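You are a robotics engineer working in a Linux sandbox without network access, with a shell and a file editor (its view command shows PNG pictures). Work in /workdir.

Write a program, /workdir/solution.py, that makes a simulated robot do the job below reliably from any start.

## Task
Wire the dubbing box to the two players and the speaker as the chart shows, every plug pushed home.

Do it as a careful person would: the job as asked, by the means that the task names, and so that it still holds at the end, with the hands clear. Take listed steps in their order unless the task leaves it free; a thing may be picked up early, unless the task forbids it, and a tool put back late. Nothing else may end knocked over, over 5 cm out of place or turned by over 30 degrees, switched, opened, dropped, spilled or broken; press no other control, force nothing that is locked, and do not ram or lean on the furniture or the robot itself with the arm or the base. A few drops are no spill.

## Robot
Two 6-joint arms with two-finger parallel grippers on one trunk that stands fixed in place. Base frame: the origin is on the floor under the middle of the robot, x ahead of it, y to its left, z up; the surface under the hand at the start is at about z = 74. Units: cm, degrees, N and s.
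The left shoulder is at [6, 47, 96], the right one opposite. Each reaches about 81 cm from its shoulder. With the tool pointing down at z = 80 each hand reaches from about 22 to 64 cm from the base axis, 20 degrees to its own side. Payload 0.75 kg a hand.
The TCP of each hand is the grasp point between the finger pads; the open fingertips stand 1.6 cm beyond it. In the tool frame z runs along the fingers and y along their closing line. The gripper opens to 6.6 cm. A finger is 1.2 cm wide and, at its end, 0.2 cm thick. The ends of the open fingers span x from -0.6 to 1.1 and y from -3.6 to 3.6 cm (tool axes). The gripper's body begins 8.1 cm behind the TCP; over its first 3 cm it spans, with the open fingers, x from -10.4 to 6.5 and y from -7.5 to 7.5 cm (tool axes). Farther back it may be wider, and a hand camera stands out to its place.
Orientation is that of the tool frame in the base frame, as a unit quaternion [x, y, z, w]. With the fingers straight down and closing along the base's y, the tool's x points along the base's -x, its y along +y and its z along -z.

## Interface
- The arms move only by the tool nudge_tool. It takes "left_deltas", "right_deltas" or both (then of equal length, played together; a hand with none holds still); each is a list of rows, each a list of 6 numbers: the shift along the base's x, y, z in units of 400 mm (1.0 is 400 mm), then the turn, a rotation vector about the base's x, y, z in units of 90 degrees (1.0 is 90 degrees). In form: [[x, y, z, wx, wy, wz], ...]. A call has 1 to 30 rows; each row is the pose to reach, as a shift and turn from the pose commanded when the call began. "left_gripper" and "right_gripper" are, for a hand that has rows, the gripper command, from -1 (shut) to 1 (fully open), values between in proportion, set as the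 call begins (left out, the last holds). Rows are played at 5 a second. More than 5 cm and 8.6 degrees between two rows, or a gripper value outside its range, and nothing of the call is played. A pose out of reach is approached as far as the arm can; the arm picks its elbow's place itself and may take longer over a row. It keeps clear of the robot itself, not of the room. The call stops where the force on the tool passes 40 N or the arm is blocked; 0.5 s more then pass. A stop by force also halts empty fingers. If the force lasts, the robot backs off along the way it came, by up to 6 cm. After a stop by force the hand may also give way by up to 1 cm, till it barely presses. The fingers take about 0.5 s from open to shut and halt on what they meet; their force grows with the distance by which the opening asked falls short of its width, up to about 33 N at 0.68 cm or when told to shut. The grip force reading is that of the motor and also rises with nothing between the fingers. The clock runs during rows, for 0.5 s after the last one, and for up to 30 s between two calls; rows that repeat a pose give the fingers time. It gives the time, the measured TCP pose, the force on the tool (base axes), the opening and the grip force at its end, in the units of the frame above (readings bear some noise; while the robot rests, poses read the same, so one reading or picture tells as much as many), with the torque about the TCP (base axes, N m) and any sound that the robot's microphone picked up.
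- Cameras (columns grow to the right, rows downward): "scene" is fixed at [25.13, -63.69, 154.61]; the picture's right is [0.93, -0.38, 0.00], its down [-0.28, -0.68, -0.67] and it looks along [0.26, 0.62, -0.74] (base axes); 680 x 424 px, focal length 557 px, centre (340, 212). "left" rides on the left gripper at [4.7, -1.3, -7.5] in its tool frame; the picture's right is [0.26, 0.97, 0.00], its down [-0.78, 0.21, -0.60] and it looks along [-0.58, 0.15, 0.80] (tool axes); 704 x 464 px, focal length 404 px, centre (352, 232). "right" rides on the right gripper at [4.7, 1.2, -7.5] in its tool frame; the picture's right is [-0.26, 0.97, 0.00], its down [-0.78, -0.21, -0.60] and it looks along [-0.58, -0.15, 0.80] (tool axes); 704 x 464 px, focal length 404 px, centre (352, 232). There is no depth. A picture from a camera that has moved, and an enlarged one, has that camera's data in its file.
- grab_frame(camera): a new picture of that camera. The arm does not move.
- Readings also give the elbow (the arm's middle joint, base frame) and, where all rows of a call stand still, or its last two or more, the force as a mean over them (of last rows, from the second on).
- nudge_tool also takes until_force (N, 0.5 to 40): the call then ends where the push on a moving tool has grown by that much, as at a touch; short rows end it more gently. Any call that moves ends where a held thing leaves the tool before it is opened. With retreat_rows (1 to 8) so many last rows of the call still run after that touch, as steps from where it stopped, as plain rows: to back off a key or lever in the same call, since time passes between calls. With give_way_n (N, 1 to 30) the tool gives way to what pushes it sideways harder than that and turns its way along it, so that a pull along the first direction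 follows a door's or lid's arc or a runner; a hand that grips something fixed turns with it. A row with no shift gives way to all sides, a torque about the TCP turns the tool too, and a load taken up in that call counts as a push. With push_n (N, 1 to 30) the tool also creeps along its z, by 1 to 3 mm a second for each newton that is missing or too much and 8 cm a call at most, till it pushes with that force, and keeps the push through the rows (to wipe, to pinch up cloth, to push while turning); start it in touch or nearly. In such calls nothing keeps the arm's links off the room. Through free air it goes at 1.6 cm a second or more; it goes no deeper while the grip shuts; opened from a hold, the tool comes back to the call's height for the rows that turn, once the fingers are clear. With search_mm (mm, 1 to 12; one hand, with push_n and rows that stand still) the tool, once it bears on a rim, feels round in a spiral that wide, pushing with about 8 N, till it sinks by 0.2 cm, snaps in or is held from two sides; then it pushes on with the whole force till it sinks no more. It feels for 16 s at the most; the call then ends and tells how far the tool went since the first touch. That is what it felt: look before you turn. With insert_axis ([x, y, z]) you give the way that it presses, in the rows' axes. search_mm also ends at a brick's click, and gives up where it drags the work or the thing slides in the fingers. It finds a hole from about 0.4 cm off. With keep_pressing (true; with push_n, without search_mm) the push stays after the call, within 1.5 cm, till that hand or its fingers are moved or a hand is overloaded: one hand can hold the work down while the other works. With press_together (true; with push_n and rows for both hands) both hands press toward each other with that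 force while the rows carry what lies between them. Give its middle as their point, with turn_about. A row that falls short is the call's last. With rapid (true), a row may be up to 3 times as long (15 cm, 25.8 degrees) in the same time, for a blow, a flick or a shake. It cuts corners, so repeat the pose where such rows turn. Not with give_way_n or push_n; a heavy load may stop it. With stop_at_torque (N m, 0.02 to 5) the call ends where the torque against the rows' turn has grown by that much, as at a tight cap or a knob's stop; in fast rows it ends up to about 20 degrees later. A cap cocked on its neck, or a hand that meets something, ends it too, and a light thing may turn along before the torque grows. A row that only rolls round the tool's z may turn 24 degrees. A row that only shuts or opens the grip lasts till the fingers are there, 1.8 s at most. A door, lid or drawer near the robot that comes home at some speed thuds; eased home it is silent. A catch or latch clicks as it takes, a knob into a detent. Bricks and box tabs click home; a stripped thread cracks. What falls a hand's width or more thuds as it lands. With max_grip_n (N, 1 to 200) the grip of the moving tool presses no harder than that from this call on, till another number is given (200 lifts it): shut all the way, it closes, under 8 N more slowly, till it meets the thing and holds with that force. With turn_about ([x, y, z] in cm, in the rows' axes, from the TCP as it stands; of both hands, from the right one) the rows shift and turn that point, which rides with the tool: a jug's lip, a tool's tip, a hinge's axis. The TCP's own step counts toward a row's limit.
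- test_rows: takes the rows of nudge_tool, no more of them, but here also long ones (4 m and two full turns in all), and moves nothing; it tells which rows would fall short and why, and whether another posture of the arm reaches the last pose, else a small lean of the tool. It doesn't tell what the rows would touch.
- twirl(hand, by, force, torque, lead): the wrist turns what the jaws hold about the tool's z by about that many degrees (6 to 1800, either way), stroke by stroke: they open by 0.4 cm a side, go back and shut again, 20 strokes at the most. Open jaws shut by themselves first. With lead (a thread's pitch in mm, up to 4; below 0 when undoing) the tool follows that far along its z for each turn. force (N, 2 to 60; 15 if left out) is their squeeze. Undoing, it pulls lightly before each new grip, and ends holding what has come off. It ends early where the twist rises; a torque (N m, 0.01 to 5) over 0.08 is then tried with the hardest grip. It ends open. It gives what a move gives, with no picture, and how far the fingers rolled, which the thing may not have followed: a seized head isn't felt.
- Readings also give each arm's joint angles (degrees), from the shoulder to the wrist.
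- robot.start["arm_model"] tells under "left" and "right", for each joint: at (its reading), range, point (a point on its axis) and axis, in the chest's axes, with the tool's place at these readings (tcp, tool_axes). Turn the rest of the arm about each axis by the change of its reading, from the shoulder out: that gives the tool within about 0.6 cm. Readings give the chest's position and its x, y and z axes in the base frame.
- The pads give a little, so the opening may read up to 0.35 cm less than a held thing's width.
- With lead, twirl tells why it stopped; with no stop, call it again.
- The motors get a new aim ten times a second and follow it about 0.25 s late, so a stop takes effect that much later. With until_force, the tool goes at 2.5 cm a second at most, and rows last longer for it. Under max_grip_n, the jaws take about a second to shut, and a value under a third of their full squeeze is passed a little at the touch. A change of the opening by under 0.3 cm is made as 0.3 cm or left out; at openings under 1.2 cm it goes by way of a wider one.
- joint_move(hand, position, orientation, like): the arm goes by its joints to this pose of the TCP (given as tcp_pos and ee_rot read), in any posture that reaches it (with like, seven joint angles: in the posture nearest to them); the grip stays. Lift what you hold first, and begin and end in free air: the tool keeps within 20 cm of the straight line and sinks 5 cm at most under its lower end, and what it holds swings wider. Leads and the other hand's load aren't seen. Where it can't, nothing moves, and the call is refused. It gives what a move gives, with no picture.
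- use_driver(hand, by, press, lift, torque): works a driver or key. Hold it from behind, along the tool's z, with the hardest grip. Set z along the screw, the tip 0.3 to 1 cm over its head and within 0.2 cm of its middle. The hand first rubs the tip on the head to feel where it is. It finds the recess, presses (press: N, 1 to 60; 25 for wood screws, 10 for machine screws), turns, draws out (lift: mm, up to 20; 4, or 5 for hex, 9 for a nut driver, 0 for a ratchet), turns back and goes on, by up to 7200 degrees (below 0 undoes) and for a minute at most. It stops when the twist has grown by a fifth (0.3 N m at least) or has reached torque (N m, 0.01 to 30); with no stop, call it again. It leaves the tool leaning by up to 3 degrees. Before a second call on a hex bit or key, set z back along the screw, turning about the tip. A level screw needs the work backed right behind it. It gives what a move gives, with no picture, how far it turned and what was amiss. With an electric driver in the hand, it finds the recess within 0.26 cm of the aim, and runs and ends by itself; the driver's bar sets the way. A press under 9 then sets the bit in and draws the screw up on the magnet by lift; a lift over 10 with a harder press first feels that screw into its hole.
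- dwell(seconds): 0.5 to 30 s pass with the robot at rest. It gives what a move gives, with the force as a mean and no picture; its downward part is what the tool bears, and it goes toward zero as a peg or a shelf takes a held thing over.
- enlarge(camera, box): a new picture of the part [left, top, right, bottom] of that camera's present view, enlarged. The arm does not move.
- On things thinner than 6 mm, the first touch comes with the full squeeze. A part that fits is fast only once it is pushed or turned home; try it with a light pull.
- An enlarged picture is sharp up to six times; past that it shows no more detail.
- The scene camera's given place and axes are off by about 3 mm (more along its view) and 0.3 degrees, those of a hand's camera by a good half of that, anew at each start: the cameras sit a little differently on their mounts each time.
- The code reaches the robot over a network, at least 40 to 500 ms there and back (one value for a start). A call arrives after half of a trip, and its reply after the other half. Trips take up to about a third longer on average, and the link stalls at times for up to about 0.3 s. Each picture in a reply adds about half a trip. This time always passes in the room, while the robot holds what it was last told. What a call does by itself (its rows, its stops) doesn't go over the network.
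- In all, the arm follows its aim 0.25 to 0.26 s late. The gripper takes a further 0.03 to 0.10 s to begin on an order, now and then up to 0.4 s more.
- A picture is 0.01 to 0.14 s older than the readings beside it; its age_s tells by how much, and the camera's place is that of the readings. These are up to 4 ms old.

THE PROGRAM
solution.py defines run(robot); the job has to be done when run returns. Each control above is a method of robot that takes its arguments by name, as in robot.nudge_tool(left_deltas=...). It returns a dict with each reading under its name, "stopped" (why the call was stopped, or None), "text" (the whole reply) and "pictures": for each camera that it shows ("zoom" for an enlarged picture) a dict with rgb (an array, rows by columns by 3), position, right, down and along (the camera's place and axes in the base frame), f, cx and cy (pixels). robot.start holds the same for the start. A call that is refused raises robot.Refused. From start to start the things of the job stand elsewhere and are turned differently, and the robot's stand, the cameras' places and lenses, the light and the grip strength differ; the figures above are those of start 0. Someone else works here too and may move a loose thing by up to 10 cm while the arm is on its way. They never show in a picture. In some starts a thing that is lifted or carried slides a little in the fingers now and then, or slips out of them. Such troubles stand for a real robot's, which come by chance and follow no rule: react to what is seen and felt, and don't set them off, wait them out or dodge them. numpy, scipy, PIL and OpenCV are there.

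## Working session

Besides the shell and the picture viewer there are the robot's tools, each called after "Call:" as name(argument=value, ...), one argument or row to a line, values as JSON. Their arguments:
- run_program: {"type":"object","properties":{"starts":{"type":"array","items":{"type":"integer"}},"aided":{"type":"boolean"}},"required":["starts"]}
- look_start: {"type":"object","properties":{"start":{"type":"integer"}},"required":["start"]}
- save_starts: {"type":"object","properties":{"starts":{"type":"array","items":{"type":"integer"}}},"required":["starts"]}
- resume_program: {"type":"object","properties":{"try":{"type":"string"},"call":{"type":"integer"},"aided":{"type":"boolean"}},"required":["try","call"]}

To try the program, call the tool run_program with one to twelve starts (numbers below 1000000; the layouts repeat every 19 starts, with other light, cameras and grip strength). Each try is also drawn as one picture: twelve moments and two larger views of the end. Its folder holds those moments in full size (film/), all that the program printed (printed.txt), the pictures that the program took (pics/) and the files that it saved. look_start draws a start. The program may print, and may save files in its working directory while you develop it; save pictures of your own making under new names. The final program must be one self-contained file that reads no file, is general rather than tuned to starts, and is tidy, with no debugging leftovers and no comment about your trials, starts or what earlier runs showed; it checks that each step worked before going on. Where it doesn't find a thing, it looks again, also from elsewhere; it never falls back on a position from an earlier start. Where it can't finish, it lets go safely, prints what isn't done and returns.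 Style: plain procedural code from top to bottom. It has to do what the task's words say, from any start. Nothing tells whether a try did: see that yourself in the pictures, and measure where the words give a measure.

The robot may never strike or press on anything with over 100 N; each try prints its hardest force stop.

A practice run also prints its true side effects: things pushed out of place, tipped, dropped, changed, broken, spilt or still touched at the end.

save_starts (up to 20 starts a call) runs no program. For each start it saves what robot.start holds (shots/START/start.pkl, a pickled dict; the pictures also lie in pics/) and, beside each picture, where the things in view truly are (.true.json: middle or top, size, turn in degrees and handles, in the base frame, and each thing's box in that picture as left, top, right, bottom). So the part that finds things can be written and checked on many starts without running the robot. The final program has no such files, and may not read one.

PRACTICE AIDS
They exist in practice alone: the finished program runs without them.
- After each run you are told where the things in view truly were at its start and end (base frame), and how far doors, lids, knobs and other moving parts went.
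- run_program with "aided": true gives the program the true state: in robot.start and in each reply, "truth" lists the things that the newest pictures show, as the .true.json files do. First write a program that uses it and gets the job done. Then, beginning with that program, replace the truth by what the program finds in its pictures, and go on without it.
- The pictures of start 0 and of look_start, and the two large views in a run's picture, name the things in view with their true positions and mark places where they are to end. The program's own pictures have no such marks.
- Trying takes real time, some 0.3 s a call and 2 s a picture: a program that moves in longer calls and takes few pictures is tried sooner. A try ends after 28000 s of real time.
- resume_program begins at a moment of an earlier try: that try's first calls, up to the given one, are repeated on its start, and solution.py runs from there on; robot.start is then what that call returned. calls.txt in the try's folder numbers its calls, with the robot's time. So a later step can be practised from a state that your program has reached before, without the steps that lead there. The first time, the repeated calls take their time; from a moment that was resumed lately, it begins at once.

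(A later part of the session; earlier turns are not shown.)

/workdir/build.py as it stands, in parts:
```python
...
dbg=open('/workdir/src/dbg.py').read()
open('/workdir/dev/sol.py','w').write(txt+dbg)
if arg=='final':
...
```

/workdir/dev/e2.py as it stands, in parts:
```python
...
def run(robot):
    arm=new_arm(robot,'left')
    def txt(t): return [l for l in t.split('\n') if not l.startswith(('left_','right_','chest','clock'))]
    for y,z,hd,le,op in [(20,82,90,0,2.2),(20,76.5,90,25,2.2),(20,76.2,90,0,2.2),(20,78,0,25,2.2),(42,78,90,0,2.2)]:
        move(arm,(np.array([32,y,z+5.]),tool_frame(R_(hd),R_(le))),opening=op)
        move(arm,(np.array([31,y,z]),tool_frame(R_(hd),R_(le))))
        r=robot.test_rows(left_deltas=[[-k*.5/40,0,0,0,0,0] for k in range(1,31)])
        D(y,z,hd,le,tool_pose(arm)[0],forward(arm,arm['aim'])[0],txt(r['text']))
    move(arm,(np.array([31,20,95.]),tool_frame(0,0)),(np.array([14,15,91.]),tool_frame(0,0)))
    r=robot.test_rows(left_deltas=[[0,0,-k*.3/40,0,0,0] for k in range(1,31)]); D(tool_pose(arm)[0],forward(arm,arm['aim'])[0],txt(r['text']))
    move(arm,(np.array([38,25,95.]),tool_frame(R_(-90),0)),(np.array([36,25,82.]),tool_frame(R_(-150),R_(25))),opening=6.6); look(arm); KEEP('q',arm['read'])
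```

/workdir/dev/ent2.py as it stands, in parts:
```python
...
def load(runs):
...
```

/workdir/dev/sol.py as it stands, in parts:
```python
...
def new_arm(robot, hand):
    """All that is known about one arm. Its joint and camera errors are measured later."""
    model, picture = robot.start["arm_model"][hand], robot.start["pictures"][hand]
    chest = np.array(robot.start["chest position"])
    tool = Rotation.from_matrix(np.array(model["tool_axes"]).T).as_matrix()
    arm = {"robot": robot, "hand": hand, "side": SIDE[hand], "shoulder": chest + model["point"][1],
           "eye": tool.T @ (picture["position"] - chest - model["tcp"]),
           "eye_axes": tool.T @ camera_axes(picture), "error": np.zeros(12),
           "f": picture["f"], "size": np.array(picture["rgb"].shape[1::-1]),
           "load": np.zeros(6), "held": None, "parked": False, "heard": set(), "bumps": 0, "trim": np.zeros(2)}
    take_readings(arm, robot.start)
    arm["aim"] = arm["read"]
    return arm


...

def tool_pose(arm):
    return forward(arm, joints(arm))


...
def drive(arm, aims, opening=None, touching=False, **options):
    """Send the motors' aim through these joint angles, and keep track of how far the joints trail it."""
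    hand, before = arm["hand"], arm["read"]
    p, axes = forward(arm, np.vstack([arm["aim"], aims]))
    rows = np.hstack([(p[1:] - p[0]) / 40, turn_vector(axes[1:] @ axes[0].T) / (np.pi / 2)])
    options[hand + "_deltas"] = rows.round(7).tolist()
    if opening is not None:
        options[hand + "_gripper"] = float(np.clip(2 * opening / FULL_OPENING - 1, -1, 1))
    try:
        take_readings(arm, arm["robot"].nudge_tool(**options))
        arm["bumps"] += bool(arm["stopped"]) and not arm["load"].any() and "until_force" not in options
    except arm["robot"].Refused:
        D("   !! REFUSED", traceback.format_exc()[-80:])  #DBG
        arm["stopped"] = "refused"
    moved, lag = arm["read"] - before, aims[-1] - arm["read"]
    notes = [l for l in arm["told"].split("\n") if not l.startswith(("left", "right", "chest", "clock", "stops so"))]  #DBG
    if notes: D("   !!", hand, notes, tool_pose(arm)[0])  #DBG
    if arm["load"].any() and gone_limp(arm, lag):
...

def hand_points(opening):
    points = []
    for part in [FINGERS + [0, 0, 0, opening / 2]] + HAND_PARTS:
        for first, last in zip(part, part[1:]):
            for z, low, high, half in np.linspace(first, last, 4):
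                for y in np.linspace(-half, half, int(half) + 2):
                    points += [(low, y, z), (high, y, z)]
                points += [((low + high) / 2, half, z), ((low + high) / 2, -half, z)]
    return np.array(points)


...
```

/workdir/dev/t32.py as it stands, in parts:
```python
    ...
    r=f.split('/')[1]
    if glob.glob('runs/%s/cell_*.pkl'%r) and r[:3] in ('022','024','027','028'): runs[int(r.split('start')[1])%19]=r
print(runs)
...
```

Call:
run_program(
  starts=[2358,2377,2396,2415,2434,2453],
)

```text
start 2358: the program ran to its end; ended at 684 s after 447 calls; force stops 0; side effects: none; picture: runs/034_start2358/film.png
truly, at the start (base frame, cm): green lead middle [32.1, -3.9, 74.4]; green plug middle [24.4, 16.2, 74.6], turned 17.0 degrees; green plug middle [28.2, 17.3, 74.6], turned 17.0 degrees; white lead middle [43.9, -33.5, 74.3]; white plug middle [41.5, -20.3, 74.6], turned 1.0 degrees; white plug middle [43.1, -19.4, 74.6], turned 11.0 degrees; red lead middle [51.4, -47.9, 74.6]; red plug middle [47.8, -39.2, 74.8], turned 26.0 degrees; red plug middle [51.6, -38.4, 74.6], turned 10.0 degrees; yellow lead middle [31.9, -44.1, 74.4]; yellow plug middle [33.8, -34.5, 74.8], turned -15.0 degrees; yellow plug middle [37.7, -36.4, 74.6], turned -27.0 degrees; blue lead middle [38.6, 10.8, 74.4]; blue plug middle [43.5, 24.3, 74.6], turned -29.0 degrees; blue plug middle [47.0, 22.4, 74.6], turned -29.0 degrees; orange lead middle [33.0, 7.9, 74.5]
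truly, at the end (base frame, cm): green lead middle [45.9, -11.4, 76.0]; green plug middle [52.8, 16.2, 78.2], turned 85.0 degrees; green plug middle [55.0, -21.5, 78.2], turned -90.0 degrees; white lead middle [43.8, -33.5, 74.3]; white plug middle [41.5, -20.2, 74.7], turned 2.0 degrees; white plug middle [43.1, -19.4, 74.7], turned 10.0 degrees; red lead middle [51.4, -47.9, 74.6]; red plug middle [47.8, -39.2, 74.8], turned 25.0 degrees; red plug middle [51.6, -38.4, 74.7], turned 10.0 degrees; yellow lead middle [30.4, -38.5, 74.4]; yellow plug middle [35.6, -29.5, 74.9], turned -33.0 degrees; yellow plug middle [39.4, -34.8, 74.7], turned -51.0 degrees; blue lead middle [42.0, -39.3, 75.4]; blue plug middle [55.0, -29.5, 78.2], turned -88.0 degrees; blue plug middle [54.9, -47.5, 78.2], turned 89.0 degrees; orange lead middle [44.9, -31.1, 76.4]

start 2377: the program ran to its end; ended at 697 s after 479 calls; force stops 0; side effects: none; picture: runs/034_start2377/film.png
truly, at the start (base frame, cm): green lead middle [32.1, -3.9, 74.4]; green plug middle [24.4, 16.2, 74.6], turned 17.0 degrees; green plug middle [28.2, 17.3, 74.6], turned 17.0 degrees; white lead middle [43.9, -33.5, 74.3]; white plug middle [41.5, -20.3, 74.6], turned 1.0 degrees; white plug middle [43.1, -19.4, 74.6], turned 11.0 degrees; red lead middle [51.4, -47.9, 74.6]; red plug middle [47.8, -39.2, 74.8], turned 26.0 degrees; red plug middle [51.6, -38.4, 74.6], turned 10.0 degrees; yellow lead middle [31.9, -44.1, 74.4]; yellow plug middle [33.8, -34.5, 74.8], turned -15.0 degrees; yellow plug middle [37.7, -36.4, 74.6], turned -27.0 degrees; blue lead middle [38.6, 10.8, 74.4]; blue plug middle [43.5, 24.3, 74.6], turned -29.0 degrees; blue plug middle [47.0, 22.4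, 74.6], turned -29.0 degrees; orange lead middle [33.0, 7.9, 74.5]
truly, at the end (base frame, cm): green lead middle [41.8, -11.9, 76.5]; green plug middle [55.0, -21.5, 78.2], turned -90.0 degrees; green plug middle [51.5, 14.9, 78.2], turned 100.0 degrees; white lead middle [43.9, -33.4, 74.3]; white plug middle [41.5, -20.2, 74.7], turned 3.0 degrees; white plug middle [43.0, -19.4, 74.7], turned 11.0 degrees; red lead middle [51.5, -47.9, 74.7]; red plug middle [47.9, -39.1, 74.8], turned 18.0 degrees; red plug middle [51.6, -38.4, 74.7], turned 10.0 degrees; yellow lead middle [30.6, -38.2, 74.4]; yellow plug middle [37.5, -31.3, 74.8], turned -47.0 degrees; yellow plug middle [39.6, -34.6, 74.7], turned -60.0 degrees; blue lead middle [42.3, -40.4, 75.4]; blue plug middle [55.0, -29.5, 78.2], turned -88.0 degrees; blue plug middle [55.0, -47.5, 78.2], turned 89.0 degrees; orange lead middle [46.0, -33.8, 77.6]

start 2396: the program ran to its end; ended at 913 s after 547 calls; force stops 2, the hardest at 40 N; side effects: none; picture: runs/034_start2396/film.png
truly, at the start (base frame, cm): green lead middle [32.1, -3.9, 74.4]; green plug middle [24.3, 16.2, 74.6], turned 17.0 degrees; green plug middle [28.2, 17.3, 74.6], turned 17.0 degrees; white lead middle [43.9, -33.5, 74.3]; white plug middle [41.5, -20.3, 74.6], turned 1.0 degrees; white plug middle [43.1, -19.4, 74.6], turned 11.0 degrees; red lead middle [51.4, -47.9, 74.6]; red plug middle [47.8, -39.2, 74.8], turned 26.0 degrees; red plug middle [51.6, -38.4, 74.6], turned 10.0 degrees; yellow lead middle [31.9, -44.1, 74.4]; yellow plug middle [33.8, -34.5, 74.8], turned -15.0 degrees; yellow plug middle [37.8, -36.4, 74.6], turned -27.0 degrees; blue lead middle [38.6, 10.8, 74.4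]; blue plug middle [43.4, 24.3, 74.6], turned -29.0 degrees; blue plug middle [46.9, 22.4, 74.6], turned -29.0 degrees; orange lead middle [33.0, 7.9, 74.5]
truly, at the end (base frame, cm): green lead middle [35.5, -12.5, 75.0]; green plug middle [55.0, -21.5, 78.2], turned 90.0 degrees; green plug middle [33.6, 9.8, 74.7], turned -66.0 degrees; white lead middle [44.1, -33.2, 74.3]; white plug middle [42.0, -19.7, 74.6], turned -2.0 degrees; white plug middle [43.4, -19.3, 74.7], turned 10.0 degrees; red lead middle [51.4, -47.9, 74.6]; red plug middle [47.8, -39.2, 74.8], turned 25.0 degrees; red plug middle [51.6, -38.4, 74.6], turned 10.0 degrees; yellow lead middle [27.8, -37.2, 74.5]; yellow plug middle [32.4, -28.8, 74.7], turned -31.0 degrees; yellow plug middle [34.6, -30.3, 74.7], turned -40.0 degrees; blue lead middle [44.0, -40.0, 75.5]; blue plug middle [54.9, -47.5, 78.2], turned 89.0 degrees; blue plug middle [55.0, -29.5, 78.2], turned -89.0 degrees; orange lead middle [42.6, -30.2, 76.2]

start 2415: the program ran to its end; ended at 984 s after 589 calls; force stops 2, the hardest at 42 N; side effects: none; picture: runs/034_start2415/film.png
truly, at the start (base frame, cm): green lead middle [32.1, -3.9, 74.4]; green plug middle [24.4, 16.2, 74.6], turned 17.0 degrees; green plug middle [28.2, 17.3, 74.6], turned 17.0 degrees; white lead middle [43.9, -33.5, 74.3]; white plug middle [41.5, -20.3, 74.6], turned 1.0 degrees; white plug middle [43.1, -19.4, 74.6], turned 11.0 degrees; red lead middle [51.4, -47.9, 74.6]; red plug middle [47.8, -39.2, 74.8], turned 26.0 degrees; red plug middle [51.6, -38.4, 74.6], turned 10.0 degrees; yellow lead middle [31.9, -44.1, 74.4]; yellow plug middle [33.8, -34.5, 74.8], turned -15.0 degrees; yellow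 plug middle [37.7, -36.4, 74.6], turned -27.0 degrees; blue lead middle [38.6, 10.8, 74.4]; blue plug middle [43.5, 24.3, 74.6], turned -29.0 degrees; blue plug middle [47.0, 22.4, 74.6], turned -29.0 degrees; orange lead middle [33.0, 7.9, 74.5]
truly, at the end (base frame, cm): green lead middle [42.4, 3.7, 75.1]; green plug middle [44.7, 14.6, 74.7], turned -153.0 degrees; green plug middle [54.7, 17.5, 78.2], turned 97.0 degrees; white lead middle [43.8, -33.6, 74.3]; white plug middle [41.9, -20.4, 74.6], turned -5.0 degrees; white plug middle [43.3, -19.4, 74.7], turned 15.0 degrees; red lead middle [51.4, -47.9, 74.6]; red plug middle [47.8, -39.2, 74.8], turned 25.0 degrees; red plug middle [51.6, -38.4, 74.6], turned 10.0 degrees; yellow lead middle [30.2, -38.4, 74.4]; yellow plug middle [35.7, -29.8, 74.9], turned -36.0 degrees; yellow plug middle [39.3, -34.8, 74.7], turned -54.0 degrees; blue lead middle [42.2, -40.3, 75.4]; blue plug middle [54.9, -29.5, 78.2], turned -89.0 degrees; blue plug middle [54.9, -47.5, 78.2], turned 89.0 degrees; orange lead middle [39.4, -9.9, 75.9]

start 2434: the program ran to its end; ended at 674 s after 433 calls; force stops 1, the hardest at 40 N; side effects: none; picture: runs/034_start2434/film.png
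truly, at the start (base frame, cm): green lead middle [32.1, -3.9, 74.4]; green plug middle [24.4, 16.2, 74.6], turned 17.0 degrees; green plug middle [28.2, 17.3, 74.6], turned 17.0 degrees; white lead middle [43.9, -33.5, 74.3]; white plug middle [41.5, -20.3, 74.6], turned 1.0 degrees; white plug middle [43.1, -19.4, 74.6], turned 11.0 degrees; red lead middle [51.4, -47.9, 74.6]; red plug middle [47.8, -39.2, 74.8], turned 26.0 degrees; red plug middle [51.6, -38.4, 74.6], turned 10.0 degrees; yellow lead middle [31.9, -44.1, 74.4]; yellow plug middle [33.8, -34.5, 74.8], turned -15.0 degrees; yellow plug middle [37.7, -36.4, 74.6], turned -27.0 degrees; blue lead middle [38.6, 10.8, 74.4]; blue plug middle [43.5, 24.3, 74.6], turned -29.0 degrees; blue plug middle [47.0, 22.4, 74.6], turned -29.0 degrees; orange lead middle [33.0, 7.9, 74.5]
truly, at the end (base frame, cm): green lead middle [41.3, -6.1, 75.2]; green plug middle [54.7, 16.8, 78.2], turned -83.0 degrees; green plug middle [55.0, -21.9, 78.2], turned 90.0 degrees; white lead middle [43.9, -33.4, 74.4]; white plug middle [41.7, -20.2, 74.7], turned 0.0 degrees; white plug middle [43.0, -19.4, 74.7], turned 11.0 degrees; red lead middle [51.4, -47.9, 74.6]; red plug middle [47.8, -39.2, 74.8], turned 25.0 degrees; red plug middle [51.6, -38.4, 74.6], turned 10.0 degrees; yellow lead middle [30.0, -37.2, 74.4]; yellow plug middle [35.9, -28.8, 74.9], turned -38.0 degrees; yellow plug middle [39.7, -34.7, 74.7], turned -65.0 degrees; blue lead middle [42.8, -35.6, 75.5]; blue plug middle [54.8, -29.9, 78.2], turned -89.0 degrees; blue plug middle [54.9, -47.5, 78.2], turned 87.0 degrees; orange lead middle [42.5, -31.1, 75.7]

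start 2453: the program ran to its end; ended at 846 s after 549 calls; force stops 2, the hardest at 43 N; side effects: none; picture: runs/034_start2453/film.png
truly, at the start (base frame, cm): green lead middle [32.1, -3.9, 74.4]; green plug middle [24.4, 16.2, 74.6], turned 17.0 degrees; green plug middle [28.2, 17.3, 74.6], turned 17.0 degrees; white lead middle [43.9, -33.5, 74.3]; white plug middle [41.5, -20.3, 74.6], turned 1.0 degrees; white plug middle [43.1, -19.4, 74.6], turned 11.0 degrees; red lead middle [51.4, -47.9, 74.6]; red plug middle [47.8, -39.2, 74.8], turned 26.0 degrees; red plug middle [51.6, -38.4, 74.6], turned 10.0 degrees; yellow lead middle [31.9, -44.1, 74.4]; yellow plug middle [33.8, -34.5, 74.8], turned -15.0 degrees; yellow plug middle [37.7, -36.4, 74.6], turned -27.0 degrees; blue lead middle [38.6, 10.8, 74.4]; blue plug middle [43.5, 24.3, 74.6], turned -29.0 degrees; blue plug middle [47.0, 22.4, 74.6], turned -29.0 degrees; orange lead middle [33.0, 7.9, 74.5]
truly, at the end (base frame, cm): green lead middle [29.0, -30.7, 66.9]; green plug middle [54.9, -21.6, 78.2], turned 81.0 degrees; white lead middle [43.9, -33.5, 74.3]; white plug middle [41.5, -20.3, 74.7], turned 1.0 degrees; white plug middle [43.0, -19.4, 74.7], turned 11.0 degrees; red lead middle [51.7, -47.8, 74.9]; red plug middle [48.1, -39.0, 74.7], turned 15.0 degrees; red plug middle [51.7, -38.4, 74.7], turned 10.0 degrees; yellow lead middle [31.9, -44.2, 74.4]; yellow plug middle [34.0, -34.7, 75.0], turned -12.0 degrees; yellow plug middle [37.8, -36.4, 74.7], turned -27.0 degrees; blue lead middle [45.1, -37.3, 75.5]; blue plug middle [55.0, -29.6, 78.2], turned 90.0 degrees; blue plug middle [54.9, -47.5, 78.2], turned 88.0 degrees; orange lead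 middle [38.4, -37.4, 75.5]; orange plug middle [54.9, -25.6, 78.2], turned 88.0 degrees
```

```bash
cd /workdir; for s in 2396 2415 2453; do echo "== $s"; grep "PLAN\|found\|HOME\|CAUGHT\|towed\|END\|LOST\|bight\|can't\|bad grip\|!! \(left\|right\) \[.\(stopped\|heard: [tp]\)" runs/034_start$s/dbg.txt | cut -c1-125; done
```

```text
== 2396
[42 66s]  found green 1 [([24.6, 16.6, 74.7] 106, 1.0), ([28.4, 17.8, 74.7] 106, 1.0)] 
[57 92s]   bight [38.27 -20.59 74.63] [-3.29 -31.41 0.] right
[66 117s]   towed 0.34 [-3.51 -31.38 2.85]
[72 124s]  found green 1 [([31.7, -13.5, 74.7] 95, 1.0), ([33.8, -11.9, 74.6] 106, 0.8)] 
[85 140s]  found blue 2 [([41.8, 8.1, 74.6] 76, 0.98)] 
[88 148s]  PLAN blue right direct port 5 [31. 0. 0.] 1.92
[120 198s]   HOME right blue 7 0 False [0.97 0.03 -0.07]
[136 218s]    !! right ['stopped in row 3 (right hand): the force on the tool passed its limit at 40 N (the readings are from
[156 242s]    !! right ['stopped in row 2 (right hand): the force on the tool passed its limit at 40 N (the readings are from
[162 249s]  found blue 1 [([29.6, -32.5, 74.3] 86, 1.0)] 
[164 254s]  PLAN blue right direct video LEFT [25. 0. 0.] 1.9
[194 300s]   HOME right blue 10 0 True [1.37 0.01 -0.03]
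[206 315s]  found orange 4 [([35.6, 8.9, 74.8] -86, 0.82)] 
[212 332s]  PLAN orange right direct port 4 [25. 0. 0.] 1.47
[221 354s]    !! right ['heard: thud'] [49.38 -24.27 81.]
[241 378s]   HOME right orange 6 0 True [1.23 0.08 0.01]
[252 392s]  found orange 4 [([45.1, 1.3, 74.7] 34, 0.91)] 
[254 396s]  PLAN orange right direct video RIGHT [25. 0. 0.] 2.83
[265 410s]   CAUGHT
[271 421s]  found orange 1 [([45.1, 1.1, 74.6] 25, 0.95)] 
[273 424s]  PLAN orange right direct video RIGHT [25. 0. 0.] 19.46
[281 440s]   towed 0.34 [-3.14 -8.37 3.45]
[287 447s]  found orange 1 [([41.4, -5.2, 74.6] 10, 1.0)] 
[289 449s]  PLAN orange right direct video RIGHT [25. 0. 0.] 1.85
[322 500s]   HOME right orange 11 0 True [1.45 -0.07 -0.09]
[329 510s]  found green 2 [([39.2, -41., 74.9] 178, 0.81)] 
[332 518s]  PLAN green right direct port 3 [25. 0. -14.] 6.12
[342 539s]   CAUGHT
[348 551s]  found green 1 [([38.8, -41.4, 74.9] -172, 0.83)] 
[350 557s]  PLAN green right direct port 3 [25. 0. 14.] 21.8
[359 582s]    !! right ["stopped in row 5 (right hand): the force on the tool changed by as much as was asked; the commanded 
[359 582s]   towed 0.42 [-4.46 11.71 2.78]
[367 594s]  found green 2 [([35.9, -30.9, 74.8] -154, 0.94)] 
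[369 600s]  PLAN green right direct port 3 [25. 0. -14.] 6.99
[378 612s]   CAUGHT
[384 624s]  found green 1 [([35.8, -31.9, 74.6] -147, 0.89)] 
[386 628s]  PLAN green right direct port 3 [25. 0. -7.] 19.43
[394 650s]   towed 0.34 [3. 7.68 2.2]
[404 664s]  found green 3 [([39.2, -25.9, 74.7] -142, 0.78)] 
[406 670s]  PLAN green right direct port 3 [25. 0. -7.] 5.1
[415 682s]   CAUGHT
[421 693s]  found green 1 [([39.7, -26.9, 74.6] -129, 0.94)] 
[423 698s]  PLAN green right direct port 3 [25. 0. -7.] 18.13
[431 716s]    !! right ["stopped in row 5 (right hand): the force on the tool changed by as much as was asked; the commanded 
[431 716s]   towed 0.34 [1.09 4.15 2.32]
[439 725s]  found green 2 [([42., -24., 74.7] -124, 0.99)] 
[441 731s]  PLAN green right direct port 3 [25. 0. 0.] 8.98
[450 742s]   CAUGHT
[456 754s]  found green 1 [([41.7, -23.5, 74.7] -114, 0.99)] 
[458 758s]  PLAN green right direct port 3 [25. 0. 0.] 17.31
[470 787s]   towed 0.27 [-8.55 9.74 2.77]
[478 798s]  found green 2 [([35.8, -13.4, 74.6] -117, 0.94)] 
[480 804s]  PLAN green right direct port 3 [25. 0. -7.] 4.77
[510 854s]   HOME right green 5 0 False [1.08 0.02 -0.04]
[531 879s]  found green 1 [([33.6, 0.9, 74.8] 105, 0.89)] 
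[533 886s]  PLAN green right for left speaker INPUT [25. 0. 0.] 3.04
[547 913s] END {7: True, 10: True, 6: True, 11: True, 5: True}
== 2415
[48 77s]  found green 1 [([28.4, 17.6, 74.5] 106, 1.0), ([24.6, 16.4, 74.6] 106, 1.0)] 
[63 103s]   bight [38.12 -20.67 74.37] [-3.14 -31.33 0.] right
[72 128s]   towed 0.32 [-3.2 -31.35 3.07]
[78 136s]  found green 1 [([32.3, -12.5, 74.5] 95, 1.0), ([34.4, -12.4, 74.3] 105, 0.8)] 
[95 157s]  found blue 2 [([39.5, 7.7, 74.6] 82, 1.0), ([42., 7.6, 74.6] 77, 1.0)] 
[99 166s]  PLAN blue right direct port 5 [25. 0. 0.] 1.54
[127 211s]   HOME right blue 7 0 True [1.49 0.03 -0.05]
[132 217s]  found blue 1 [([34.9, -31., 74.6] -16, 1.0)] 
[134 220s]  PLAN blue right direct video LEFT [25. 0. 0.] 2.19
[142 231s]   can't plug 0.81 False
[151 253s]  found blue 1 [([34.7, -22.5, 74.4] 111, 1.0)] 
[153 258s]  PLAN blue right direct video LEFT [25. 0. 0.] 1.7
[183 302s]   HOME right blue 10 0 True [1.58 -0.04 -0.]
[191 313s]  found orange 2 [([38.7, 10.4, 74.3] 106, 1.0), ([41.3, 14.7, 74.5] 102, 1.0)] 
[193 317s]  PLAN orange left for right port 4 [20. 0. 0.] 3.05
[214 357s]  found orange 3 [([38.5, 12.7, 74.4] 115, 1.0), ([33.7, -10.1, 74.4] -57, 0.68), ([32.3, -6.9, 74.6] 102, 0.66)] 
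[219 374s]  PLAN orange right for right port 4 [31. 0. -21.] 17.84
[223 380s]    !! right ['stopped in row 5 (right hand): the force on the tool passed its limit at 40 N (the readings are from
[223 380s]   bad grip 2.24
[230 394s]  found orange 2 [([38.4, 12.8, 74.6] 117, 1.0), ([33.6, -10.1, 74.5] -57, 0.66), ([32.3, -6.9, 74.6] 102, 0.65)] 
[233 402s]  PLAN orange right direct port 4 [25. 0. 0.] 4.97
[275 488s]  found orange 3 [([47., -4.2, 74.5] 72, 1.0), ([37., -10.5, 74.6] -77, 0.76), ([36.9, -8.6, 74.7] 85, 0.67)] 
[278 496s]  PLAN orange right direct port 4 [25. 0. 0.] 1.13
[287 508s]   CAUGHT
[295 522s]  found orange 2 [([46.3, -3.8, 74.5] 75, 1.0), ([36.9, -10.6, 74.5] -84, 0.79), ([37., -8.6, 74.7] 77, 0.71)] 
[297 526s]  PLAN orange right direct port 4 [25. 0. 0.] 3.86
[306 538s]   CAUGHT
[312 548s]  found orange 1 [([46.3, -3.7, 74.5] 76, 1.0), ([36.7, -10.2, 74.6] -88, 0.86), ([36.9, -8.3, 74.7] 73, 0.67)] 
[314 553s]  PLAN orange right direct port 4 [25. 0. 0.] 17.14
[322 571s]   towed 0.36 [-7.49 -4.49 3.46]
[328 579s]  found orange 1 [([39.9, -8.9, 74.5] 58, 1.0), ([33.2, -13.2, 74.5] -111, 0.83), ([34.1, -11.6, 74.6] 51, 0.7)] 
[330 583s]  PLAN orange right direct port 4 [20. 0. 7.] 2.42
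[340 596s]   CAUGHT
[346 606s]  found orange 1 [([41.4, -7.1, 74.6] 46, 1.0), ([33., -13.5, 74.4] -112, 0.86), ([34., -11.8, 74.7] 50, 0.71)] 
[348 609s]  PLAN orange right direct port 4 [20. 0. 0.] 1.9
[357 621s]   CAUGHT
[363 631s]  found orange 1 [([43., -5.6, 74.5] 41, 1.0), ([33., -13.5, 74.4] -110, 0.84), ([33.9, -11.8, 74.6] 53, 0.7)] 
[365 634s]  PLAN orange right direct port 4 [25. 0. 0.] 1.17
[414 701s]   HOME right orange 6 1 True [1.38 0.04 0.01]
[423 712s]  found orange 3 [([32.3, -13., 74.3] -116, 0.83), ([33., -11.6, 74.6] 45, 0.62)] 
[425 719s]  PLAN orange right direct video RIGHT [25. 0. -7.] 8.8
[434 732s]   CAUGHT
[442 746s]  found orange 2 [([32.2, -11.4, 74.5] 59, 0.65), ([29.4, -18.1, 74.5] -104, 0.64), ([31.9, -10.1, 74.5] 76, 0.63)]
[444 750s]  PLAN orange right direct video RIGHT [25. 0. 0.] 19.05
[450 758s]  found orange 2 [([31.7, -11.7, 74.5] -91, 0.81), ([32., -9.8, 74.5] 72, 0.63)] 
[452 763s]  PLAN orange right direct video RIGHT [25. 0. 0.] 27.83
[467 788s]  found orange 1 [([32.9, -26.3, 74.5] -61, 0.94), ([31.8, -24.7, 74.5] 131, 0.76)] 
[469 792s]  PLAN orange right direct video RIGHT [25. 0. 0.] 2.13
[478 804s]   CAUGHT
[484 814s]  found orange 1 [([32.7, -26.2, 74.5] -71, 0.97), ([31.8, -24.3, 74.5] 123, 0.75)] 
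[486 818s]  PLAN orange right direct video RIGHT [25. 0. 0.] 18.23
[496 838s]   towed 0.36 [4.58 7.7 2.61]
[504 848s]  found green 2 [([41.9, 6.7, 74.4] -162, 0.98), ([47.8, 3.5, 74.4] -79, 0.62)] 
[511 875s]  PLAN green left direct speaker INPUT [25. 0. 7.] 2.77
[546 930s]   HOME left green 0 0 False [2.98 1.06 0.15]
[568 958s]    !! left ['stopped in row 3 (left hand): the force on the tool passed its limit at 42 N (the readings are from a
[589 984s] END {7: True, 10: True, 6: True, 0: True}
== 2453
[48 75s]  found green 1 [([27.9, 17.5, 73.7] 106, 1.0), ([24.1, 16.3, 73.8] 106, 1.0)] 
[63 100s]   bight [37.76 -20.77 73.55] [-2.94 -31.23 0.] right
[72 114s]  found green 1 [([24., 16.3, 73.9] 106, 1.0), ([27.9, 17.5, 73.7] 106, 1.0)] 
[87 139s]   bight [37.68 -20.98 73.55] [-2.86 -31.02 0.] right
[96 153s]  found green 1 [([24.1, 16.3, 73.8] 106, 1.0), ([28., 17.5, 73.7] 106, 1.0)] 
[111 176s]   bight [37.75 -20.94 73.55] [-2.93 -31.06 0.] right
[119 188s]  found blue 1 [([43.2, 24.6, 73.7] 61, 1.0), ([46.8, 22.7, 73.7] 61, 1.0)] 
[121 192s]  PLAN blue left for right port 5 [25. 0. 0.] 3.04
[144 236s]  found blue 3 [([37.3, -10.2, 73.7] -36, 1.0)] 
[147 242s]  PLAN blue right direct port 5 [25. 0. 0.] 1.23
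[191 304s]   HOME right blue 7 0 False [1.11 -0.03 -0.01]
[212 328s]    !! right ['stopped in row 1 (right hand): the force on the tool passed its limit at 40 N (the readings are from
[218 335s]  found blue 1 [([33.3, -30.4, 73.6] -173, 1.0)] 
[220 342s]  PLAN blue right direct video LEFT [25. 0. 7.] 2.98
[256 394s]   HOME right blue 10 0 True [1.49 -0.01 -0.11]
[262 402s]  found orange 1 [([34.3, 29., 73.8] 83, 1.0), ([39.4, 27.9, 73.8] 103, 1.0), ([39.6, 26., 73.8] -90, 0.62)] 
[264 406s]  PLAN orange left for right port 4 [25. 0. 0.] 3.04
[287 452s]  found orange 3 [([36.7, -10.2, 73.7] -60, 1.0), ([40.4, 28.8, 73.9] 114, 1.0)] 
[290 458s]  PLAN orange right direct port 4 [25. 0. 0.] 1.17
[316 498s]   HOME right orange 6 0 True [1.4 -0.01 -0.05]
[348 544s]  found orange 11 [([28.8, 6.7, 73.8] 52, 1.0)] 
[351 551s]  PLAN orange right direct video RIGHT [20. 0. 0.] 2.61
[382 597s]   HOME right orange 11 0 True [1.45 -0.02 -0.12]
[394 614s]  found green 4 [([22.5, -16.9, 73.5] 117, 0.96)] 
[397 624s]  PLAN green right direct port 3 [37. 0. 7.] 4.01
[402 632s]   bad grip 2.26
[406 640s]  found green 1 [([22.3, -16.9, 73.8] 117, 0.94)] 
[408 647s]  PLAN green right direct port 3 [37. 0. 7.] 12.06
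[418 660s]   can't plug 0.02 False
[429 684s]  found green 2 [([33.8, -25.8, 73.6] -43, 1.0)] 
[431 687s]  PLAN green right direct port 3 [25. 0. 0.] 1.13
[463 730s]   HOME right green 5 0 True [1.37 0.04 -0.06]
[470 738s]  found green 2 [([46.1, -26.8, 73.8] -139, 0.65), ([44.7, -26.8, 74.5] -22, 0.63)] 
[506 792s]  found green 16 [] 
[547 844s]    !! right ['stopped in row 6 (right hand): the force on the tool passed its limit at 43 N (the readings are from
[549 846s] END {7: True, 10: True, 6: True, 11: True, 5: True}
```

```bash
cd /workdir; grep survey runs/034_*/dbg.txt | cut -c1-90; sed -n 3,16p runs/034_start2453/dbg.txt | cut -c1-150; grep -A8 "^\[397 " runs/034_start2453/dbg.txt | cut -c1-150; tail -12 runs/034_start2453/dbg.txt | cut -c1-190
```

```text
runs/034_start2358/dbg.txt:[28 41s] survey True table 73.85 [5 4 4 5 5 5 6 3 3 2 1 1] [52.
runs/034_start2377/dbg.txt:[28 40s] survey True table 74.12 [5 5 3 5 5 5 5 3 3 2 1 1] [52.
runs/034_start2396/dbg.txt:[28 42s] survey True table 74.33 [5 4 3 5 5 5 5 3 3 2 1 1] [52.
runs/034_start2415/dbg.txt:[28 43s] survey True table 74.07 [5 4 1 5 5 5 5 3 3 2 1 1] [52.
runs/034_start2434/dbg.txt:[28 43s] survey True table 74.01 [5 3 2 4 5 5 5 3 3 3 1 1] [52.
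runs/034_start2453/dbg.txt:[28 41s] survey True table 73.25 [5 4 4 5 5 5 4 3 3 2 1 1] [52.
[48 75s]  found green 1 [([27.9, 17.5, 73.7] 106, 1.0), ([24.1, 16.3, 73.8] 106, 1.0)] 
[60 94s]  WEAVE [[1, 1, 1, 1], [1, 1, 1, 1]] [15, 30, 54, 74]
[63 100s]   tow 7 0.3 2
[63 100s]   bight [37.76 -20.77 73.55] [-2.94 -31.23 0.] right
[67 107s]   down [0.14 -0.09 -0.68] 0.68 [-7.4 -7.5 18.]
[67 107s]   cord grip [-0.01 -0.17 0.68] 2.29 [-7.4 -7.5 18.] False
[72 114s]  found green 1 [([24., 16.3, 73.9] 106, 1.0), ([27.9, 17.5, 73.7] 106, 1.0)] 
[84 134s]  WEAVE [[1, 1, 1, 1], [1, 1, 1, 1]] [15, 29, 53, 74]
[87 139s]   tow 7 0.3 2
[87 139s]   bight [37.68 -20.98 73.55] [-2.86 -31.02 0.] right
[90 144s]   down [0.08 -0.12 -0.69] 0.69 [-12.4 -6.9 20.5]
[91 145s]   cord grip [-0.11 -0.14 0.68] 2.29 [2.6 3.7 0.2] False
[96 153s]  found green 1 [([24.1, 16.3, 73.8] 106, 1.0), ([28., 17.5, 73.7] 106, 1.0)] 
[108 170s]  WEAVE [[1, 1, 1, 1], [1, 1, 1, 1]] [15, 30, 51, 74]
[397 624s]   close 1.0 [([22.41, -16.9, 73.87] 118, 0.88)] 
[397 624s]  PLAN green right direct port 3 [37. 0. 7.] 4.01
[397 624s]   clutter [0.03 0.03 0.04 0.01]
[399 628s]   pick refit [0.01 -0.05 0.11] h 0.72 pitch 0.11 0.76 0.76
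[401 631s]   down [-0.45 0.06 -0.71] 0.82 [-6.8 -10. 22.2]
[402 632s]   bad grip 2.26
[406 640s]  found green 1 [([22.3, -16.9, 73.8] 117, 0.94)] 
[408 647s]   close 0.6 [([22.6, -16.86, 73.87] 118, 0.87)] 
[408 647s]  PLAN green right direct port 3 [37. 0. 7.] 12.06
[408 647s]   clutter [0. 0. 0. 0.]
[410 650s]   pick refit [-0.04 -0.17 0.31] h 0.92 pitch -0.01 0.62 0.74
[517 807s]   pull 12.66 [27.03 -33.48 73.85] [20.5 35.51 0.]
[520 812s]   down [0.05 -0.11 -0.83] 0.8 [-9. -9. 33.3]
[522 814s]   cord grip [0.46 0.19 0.83] 2.33 [-5.2 -3.7 -0.2] False
[526 818s]   cord end [23.34 -33.88 73.55] [-0.91 0.42 0.]
[534 827s]   tow 12 1.32 2
[534 827s]   pull inf [49.27 -23.64 73.85] None
[542 836s]   cord end [24.98 -36.05 73.55] [-0.67 -0.75 0.]
[544 838s]   tow 34 1.15 6
[544 838s]   pull 11.38 [29.63 -32.35 73.85] [20.5 35.51 0.]
[547 844s]    !! right ['stopped in row 6 (right hand): the force on the tool passed its limit at 43 N (the readings are from after the stop); the commanded pose is now the measured one'] [2
[547 844s]   cord grip [-0.19 -0.04 0.79] 2.26 [-0.8 -0.5 2.6] False
[549 846s] END {7: True, 10: True, 6: True, 11: True, 5: True}
```

```bash
cd /workdir; grep -n "^def " src/p2_sockets.py; sed -n '/^def fit_scene\|^def adjust\|^def bundle/,$p' src/p2_sockets.py | head -5; sed -n '/^ERROR\|^PRIOR\|^SPREAD/p' src/p2_sockets.py; python3 - <<'EOF'
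import re,glob,numpy as np
num=lambda s:[float(x) for x in re.findall(r'-?\d+\.?\d*',s)]
for f in sorted(glob.glob('runs/02[4789]*/dbg.txt')+glob.glob('runs/03*/dbg.txt')):
    L=open(f).read().split('\n'); t=[float(l.split('table')[1].split()[0]) for l in L if 'survey True' in l]
    if not t: continue
    d=[(num(l.split('down')[1])[3],num(l.split('down')[1])[6]) for l,m in zip(L[1:],L) if ' down ' in l and 'pick refit' in m]
    if d and abs(t[0]-74)>0.3: print(f[5:-8],t[0],np.round(np.mean(d,0),2),'max',np.max(d,0),len(d))
    globals().setdefault('T',[]).append(t[0])
print(np.mean(T),np.std(T),len(T))
EOF
```

```text
21:def fit_ellipse(points):
29:def refine_collar(grey, middle, shape, shade):
48:def find_collars(view):
76:def name_collars(views, table):
123:def socket_places(units, height):
130:def collar_misfit(eyes, eye_axes, rays, places, headings):
148:def outline_rays(view, collar):
153:def calibrate(cell):
192:def socket_axes(cell, k):
197:def shift_unit(cell, owner, shift, turn=0.0):
203:def locate_unit(cell, view, owner):
227:def clearance(cell, points):
237:def table_corner(cell):
242:def measure_collar(view, place, heading, shade, reach=0.8):
ERROR_SPREAD = np.r_[np.radians([1.2, 0.8, 0.8, 3.5, 2.0, 2.0]), [0.15] * 3, np.radians([0.2] * 3)]
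024_start196 74.49 [0.12 5.88] max [0.88 9.6 ] 15
024_start198 74.36 [0.12 9.61] max [ 0.18 27.4 ] 13
027_start216 74.46 [0.1  5.73] max [ 0.35 14.  ] 16
027_start217 74.61 [0.07 5.54] max [ 0.23 15.3 ] 16
027_start219 74.32 [0.15 8.88] max [ 0.34 22.8 ] 20
027_start225 74.78 [0.06 3.85] max [0.72 7.5 ] 24
027_start226 74.56 [0.09 6.29] max [ 1.12 18.2 ] 17
031_start234 74.37 [0.1  6.35] max [ 0.73 21.3 ] 32
033_start2339 74.37 [0.1 3.3] max [0.11 3.3 ] 2
033_start234 74.52 [0.03 6.46] max [ 0.16 18.8 ] 7
034_start2396 74.33 [0.17 7.57] max [ 0.49 12.2 ] 11
034_start2453 73.25 [ 0.46 13.63] max [ 0.82 22.3 ] 9
74.12206896551724 0.2387810901994986 58
```

```bash
cd /workdir; sed -n 1,20p src/p2_sockets.py; sed -n 120,192p src/p2_sockets.py; grep -h "down\|collar" runs/034_start2453/dbg.txt | cut -c1-100 | head -30
```

```text
# ---------------------------------------------------------------- sockets and calibration

# The sockets from left to right: name, unit, place on its panel (cm to the left), light or dark collar.
SOCKETS = [("speaker INPUT", 0, 0.0, 1), ("tape LEFT", 1, 2.25, -1), ("tape RIGHT", 1, -2.25, -1)]
SOCKETS += [("port %d" % (k + 1), 2, 10.0 - 4 * k, 1) for k in range(6)]
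SOCKETS += [("video VIDEO", 3, 4.5, 1), ("video LEFT", 3, 0.0, 1), ("video RIGHT", 3, -4.5, 1)]
SOCKET_NAME = [s[0] for s in SOCKETS]
SOCKET_UNIT, SOCKET_PLACE, SOCKET_SHADE = (np.array([s[k] for s in SOCKETS]) for k in (1, 2, 3))
UNIT_PLACE = np.array([38.0, 20.3, 0.0, -24.5])     # roughly, when the units stand side by side
UNIT_LEFT = np.array([6.5, 13.3, 13.5, 9.6])        # the panels' ends, from the middle of their sockets
UNIT_RIGHT = np.array([-3.5, -5.8, -13.5, -20.4])
UNIT_HEIGHT = np.array([17.0, 11.0, 9.0, 10.5])
TABLE_CORNER = np.array([-35.0, 59.0])              # the near left one, from the middle of the ports
COLLAR_RADIUS = 0.85
SOCKET_HEIGHT = 4.0
ERROR_SPREAD = np.r_[np.radians([1.2, 0.8, 0.8, 3.5, 2.0, 2.0]), [0.15] * 3, np.radians([0.2] * 3)]
SPOKES = np.stack([np.cos(np.arange(36) * np.pi / 18), np.sin(np.arange(36) * np.pi / 18)], 1)


    return design @ beam[0][1]


def socket_places(units, height):
    """The sockets' places for units given as rows of x, y and the heading into the panel."""
    x, y, heading = units[SOCKET_UNIT].T
    return np.stack([x - SOCKET_PLACE * np.sin(heading), y + SOCKET_PLACE * np.cos(heading),
                     np.full(len(SOCKETS), height)], 1)


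def collar_misfit(eyes, eye_axes, rays, places, headings):
    """Cast the collars' outlines onto their panels: the offset, radius and ovalness of each, over its range."""
    normal = np.stack([np.cos(headings), np.sin(headings), 0 * headings], 1)
    rays = np.einsum("nij,nkj->nki", eye_axes, rays)
    depth = np.einsum("ni,ni->n", places - eyes, normal)[:, None] / np.einsum("nki,ni->nk", rays, normal)
    hits = (eyes - places)[:, None] + rays * depth[..., None]
    flat = np.einsum("nki,ni->nk", hits, np.cross(UP, normal)) + 1j * hits[..., 2]
    middle = flat.mean(1, keepdims=True)
    for _ in range(2):
        radius = np.abs(flat - middle)
        spoke = (flat - middle) / radius
        excess = radius - radius.mean(1, keepdims=True)
        middle = middle + 2 * (excess * spoke).mean(1, keepdims=True)
    oval = 2 * (excess * spoke**2).mean(1)
    parts = [middle[:, 0].real, middle[:, 0].imag, radius.mean(1) - COLLAR_RADIUS, oval.real, oval.imag]
    return np.stack(parts, 1) / np.linalg.norm(places - eyes, axis=1)[:, None]


def outline_rays(view, collar):
    pixels = collar["pixel"] + SPOKES[::3] @ collar["shape"].T
    return np.c_[(pixels - view["centre"]) / view["f"], np.ones(len(pixels))]


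def calibrate(cell):
    """Fit the arms' errors and the units' places to all collars seen so far."""
    arms, views = list(cell["arms"].values()), cell["views"]
    rough = name_collars(views, cell["table"])
    seen = [(view, c) for arm in arms for view in views if view["arm"] is arm
            for c in view["collars"] if c["socket"] is not None]
    if len(seen) < 8:
        return False
    which = np.array([c["socket"] for _, c in seen])
    rays = np.array([outline_rays(view, c) for view, c in seen])
    reads = [np.array([view["read"] for view, _ in seen if view["arm"] is arm]).reshape(-1, 6) for arm in arms]
    heading = np.arctan2(rough[-1, 0] - rough[0, 0], rough[0, 1] - rough[-1, 1])
    units = np.array([np.r_[rough[SOCKET_UNIT == k, :2].mean(0), heading] for k in range(4)])

    def unpack(x):
        return x[:24].reshape(2, 12) * ERROR_SPREAD, units + x[24:36].reshape(4, 3) * [2, 2, 0.15], rough[0, 2] + x[36]

    def misfit(x):
        errors, placed, height = unpack(x)
        eyes, eye_axes = (np.concatenate(part) for part in zip(*map(eye_pose, arms, reads, errors)))
        off = collar_misfit(eyes, eye_axes, rays, socket_places(placed, height)[which], placed[SOCKET_UNIT[which], 2])
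        return np.r_[(off / [6e-4, 6e-4, 1e-3, 4e-4, 4e-4]).ravel(), x]

    first = np.r_[np.ravel([arm["error"] / ERROR_SPREAD for arm in arms]), np.zeros(13)]
    fit = least_squares(misfit, first, loss="soft_l1", f_scale=5, max_nfev=25)
    fit = least_squares(misfit, fit.x, loss="cauchy", f_scale=4, max_nfev=25)
    errors, cell["units"], height = unpack(fit.x)
    cell["table"] = height - SOCKET_HEIGHT
    cell["sockets"] = socket_places(cell["units"], height)
    for arm, error in zip(arms, errors):
        arm["error"] = error
    for view in views:
        place_view(view)
    good = np.abs(fit.fun[:5 * len(seen)].reshape(-1, 5)).max(1) < 5
    cell["sightings"] = np.bincount(which[good], minlength=len(SOCKETS))
    cell["fit"] = (fit.fun[:5 * len(seen)].reshape(-1, 5), good, np.array([np.linalg.norm(c["local"]) for _, c in seen]), which)  #DBG
    return good.mean() > 0.85


def socket_axes(cell, k):
[67 107s]   down [0.14 -0.09 -0.68] 0.68 [-7.4 -7.5 18.]
[90 144s]   down [0.08 -0.12 -0.69] 0.69 [-12.4 -6.9 20.5]
[114 181s]   down [0.13 -0.01 -0.67] 0.67 [-12.2 -9.8 19.3]
[125 197s]   down [-0.35 0.05 -0.35] 0.47 [-5.4 3.5 11.1]
[151 248s]   down [-0.27 -0.09 -0.19] 0.27 [0.9 1.8 9.8]
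[160 265s]   collar port 5 [-0.2 0.23 0.12] 1.0 roll 0.0 cost 0.35 [26. 45. 90. -20. 27. 42.]
[202 316s]   down [0.16 -0.17 0.09] -0.14 [0. -0.4 3.4]
[224 347s]   down [-0.15 -0.08 -0.57] 0.57 [0.5 0.9 12.3]
[234 367s]   collar video LEFT [-0.12 0.29 0.12] 1.0 roll 15.0 cost 0.55 [-7. 40. 101. 45. 24. -43.]
[268 412s]   down [-0.12 0.1 -0.29] 0.31 [-2.5 2.2 10.6]
[294 464s]   down [-0.18 -0.01 -0.27] 0.32 [-0.8 -1.2 8.4]
[303 481s]   collar port 4 [-0.09 0.16 0.08] 0.94 roll -5.0 cost 0.32 [33. 47. 86. -36. 31. 60.]
[355 557s]   down [-0.03 -0.06 -0.48] 0.46 [-5.8 -14.8 9.3]
[364 575s]   collar video RIGHT [-0.06 0.32 0.13] 1.0 roll 5.0 cost 0.49 [-8. 40. 98. 20. 24. -25.]
[401 631s]   down [-0.45 0.06 -0.71] 0.82 [-6.8 -10. 22.2]
[414 656s]   down [-0.33 -0.14 -0.48] 0.56 [-5.5 -12.1 22.3]
[435 693s]   down [-0.01 -0.07 -0.36] 0.34 [-9.1 -5.4 16.7]
[443 705s]   collar port 3 [-0.08 0.14 0.09] 1.0 roll 0.0 cost 0.02 [35. 49. 81. -24. 34. 53.]
[520 812s]   down [0.05 -0.11 -0.83] 0.8 [-9. -9. 33.3]
```

```bash
cd /workdir; cat > dev/t33.py <<'EOF'
import sys,pickle,glob,re; sys.path.insert(0,'dev')
import numpy as np
src=open('dev/sol.py').read().replace("rough[0, 2] + x[36]","(78.1 + SIG * x[36] if SIG else rough[0, 2] + x[36])")
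G={}; exec(src,G); G['_S']['f']=sys.stdout
num=lambda s:[float(x) for x in re.findall(r'-?\d+\.?\d*',s)]
R=[]
for f in sorted(glob.glob('runs/02[47]*/log.pkl')+glob.glob('runs/03[134]*/log.pkl')):
    d=f[:-8]; cs=sorted(glob.glob(d+'/cell_*.pkl'),key=lambda f:int(f.split('_')[-1][:-4]))
    L=open(d+'/dbg.txt').read().split('\n')
    ev=[(int(num(l)[0]),num(l.split('down')[1])) for l,m,n in zip(L[1:],L,L[2:]) if ' down ' in l and ('pick refit' in m or 'cord grip' in n)]
    s,log=pickle.load(open(f,'rb')); E={x[0]:x for x in log if x[1]=='nudge_tool'}; del log
    row=[]
    for sig in (0,0.2,0.05):
        cell=pickle.load(open(cs[0],'rb')); G['SIG']=sig; cell['table']=74.0
        for a in cell['arms'].values(): a['error']=np.zeros(12); a['heard']=set()
        for v in cell['views']: G['place_view'](v)
        G['calibrate'](cell); z=[]
        for n,v in ev:
            if n in E and v[6]>11:
                hand='left' if 'left_deltas' in E[n][2] else 'right'; a=cell['arms'][hand]; G['take_readings'](a,E[n][3]); p,ax=G['tool_pose'](a)
                z.append((p+G['hand_points'](2.3)[:8]@ax.T)[:,2].min()-cell['table'])
        row+=[cell['table'],np.median(z) if z else np.nan]
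    print(d[5:],np.round(row,2),len(z),flush=True); R.append(row)
print(np.nanmean(R,0),np.nanstd(R,0))
EOF
timeout 560 python3 dev/t33.py 2>&1 | tail -40
```

```text
024_start190 [74.22  0.   74.2   0.02 74.12  0.05] 2
024_start191 [73.9  -0.   73.93 -0.02 74.06 -0.1 ] 2
024_start194 [73.96 -0.13 73.99 -0.15 74.08 -0.2 ] 3
024_start195 [74.28 -0.08 74.24 -0.06 74.13 -0.01] 3
024_start196 [74.49   nan 74.34   nan 74.13   nan] 0
024_start198 [74.36 -0.15 74.31 -0.13 74.15 -0.06] 4
024_start199 [74.08 -0.11 74.09 -0.11 74.1  -0.11] 2
024_start200 [74.27 -0.09 74.23 -0.07 74.13 -0.03] 4
024_start201 [74.16 -0.16 74.15 -0.15 74.11 -0.13] 2
024_start203 [74.29 -0.16 74.26 -0.15 74.15 -0.09] 3
024_start208 [74.15 -0.04 74.13 -0.03 74.11 -0.02] 2
027_start212 [74.22 -0.27 74.19 -0.26 74.12 -0.23] 1
027_start216 [74.46 -0.1  74.37 -0.06 74.16  0.05] 2
027_start217 [74.61 -0.18 74.53 -0.15 74.24 -0.03] 1
027_start219 [74.32 -0.1  74.28 -0.07 74.15 -0.01] 6
027_start220 [74.19  0.18 74.17  0.19 74.11  0.21] 1
027_start221 [74.07  0.03 74.07  0.03 74.09  0.02] 3
027_start223 [73.8   0.02 73.86 -0.01 74.04 -0.1 ] 5
027_start224 [73.99 -0.19 74.01 -0.2  74.07 -0.22] 3
027_start225 [74.78   nan 74.67   nan 74.31   nan] 0
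027_start226 [74.56  0.13 74.48  0.18 74.2   0.33] 3
027_start227 [74.17 -0.09 74.15 -0.08 74.11 -0.06] 2
031_start230 [73.92 -0.02 73.97 -0.04 74.08 -0.1 ] 1
031_start234 [74.37 -0.13 74.27 -0.07 74.13  0.01] 4
033_start230 [73.85 -0.11 73.91 -0.13 74.06 -0.2 ] 1
033_start2320 [73.94 -0.05 73.98 -0.06 74.08 -0.09] 1
033_start2339 [74.37   nan 74.29   nan 74.14   nan] 0
033_start234 [74.52 -0.32 74.36 -0.25 74.14 -0.16] 1
034_start2358 [73.85  0.02 73.91 -0.   74.06 -0.08] 2
034_start2377 [74.12 -0.08 74.11 -0.08 74.1  -0.08] 3
034_start2396 [74.33 -0.05 74.27 -0.03 74.14  0.03] 5
034_start2415 [74.07  0.25 74.08  0.25 74.1   0.25] 4
034_start2434 [74.01 -0.12 74.03 -0.12 74.09 -0.13] 5
034_start2453 [73.25  0.43 73.4   0.36 73.96  0.06] 9
[74.17 -0.05 74.15 -0.05 74.12 -0.04] [0.28 0.14 0.23 0.13 0.06 0.13]
```

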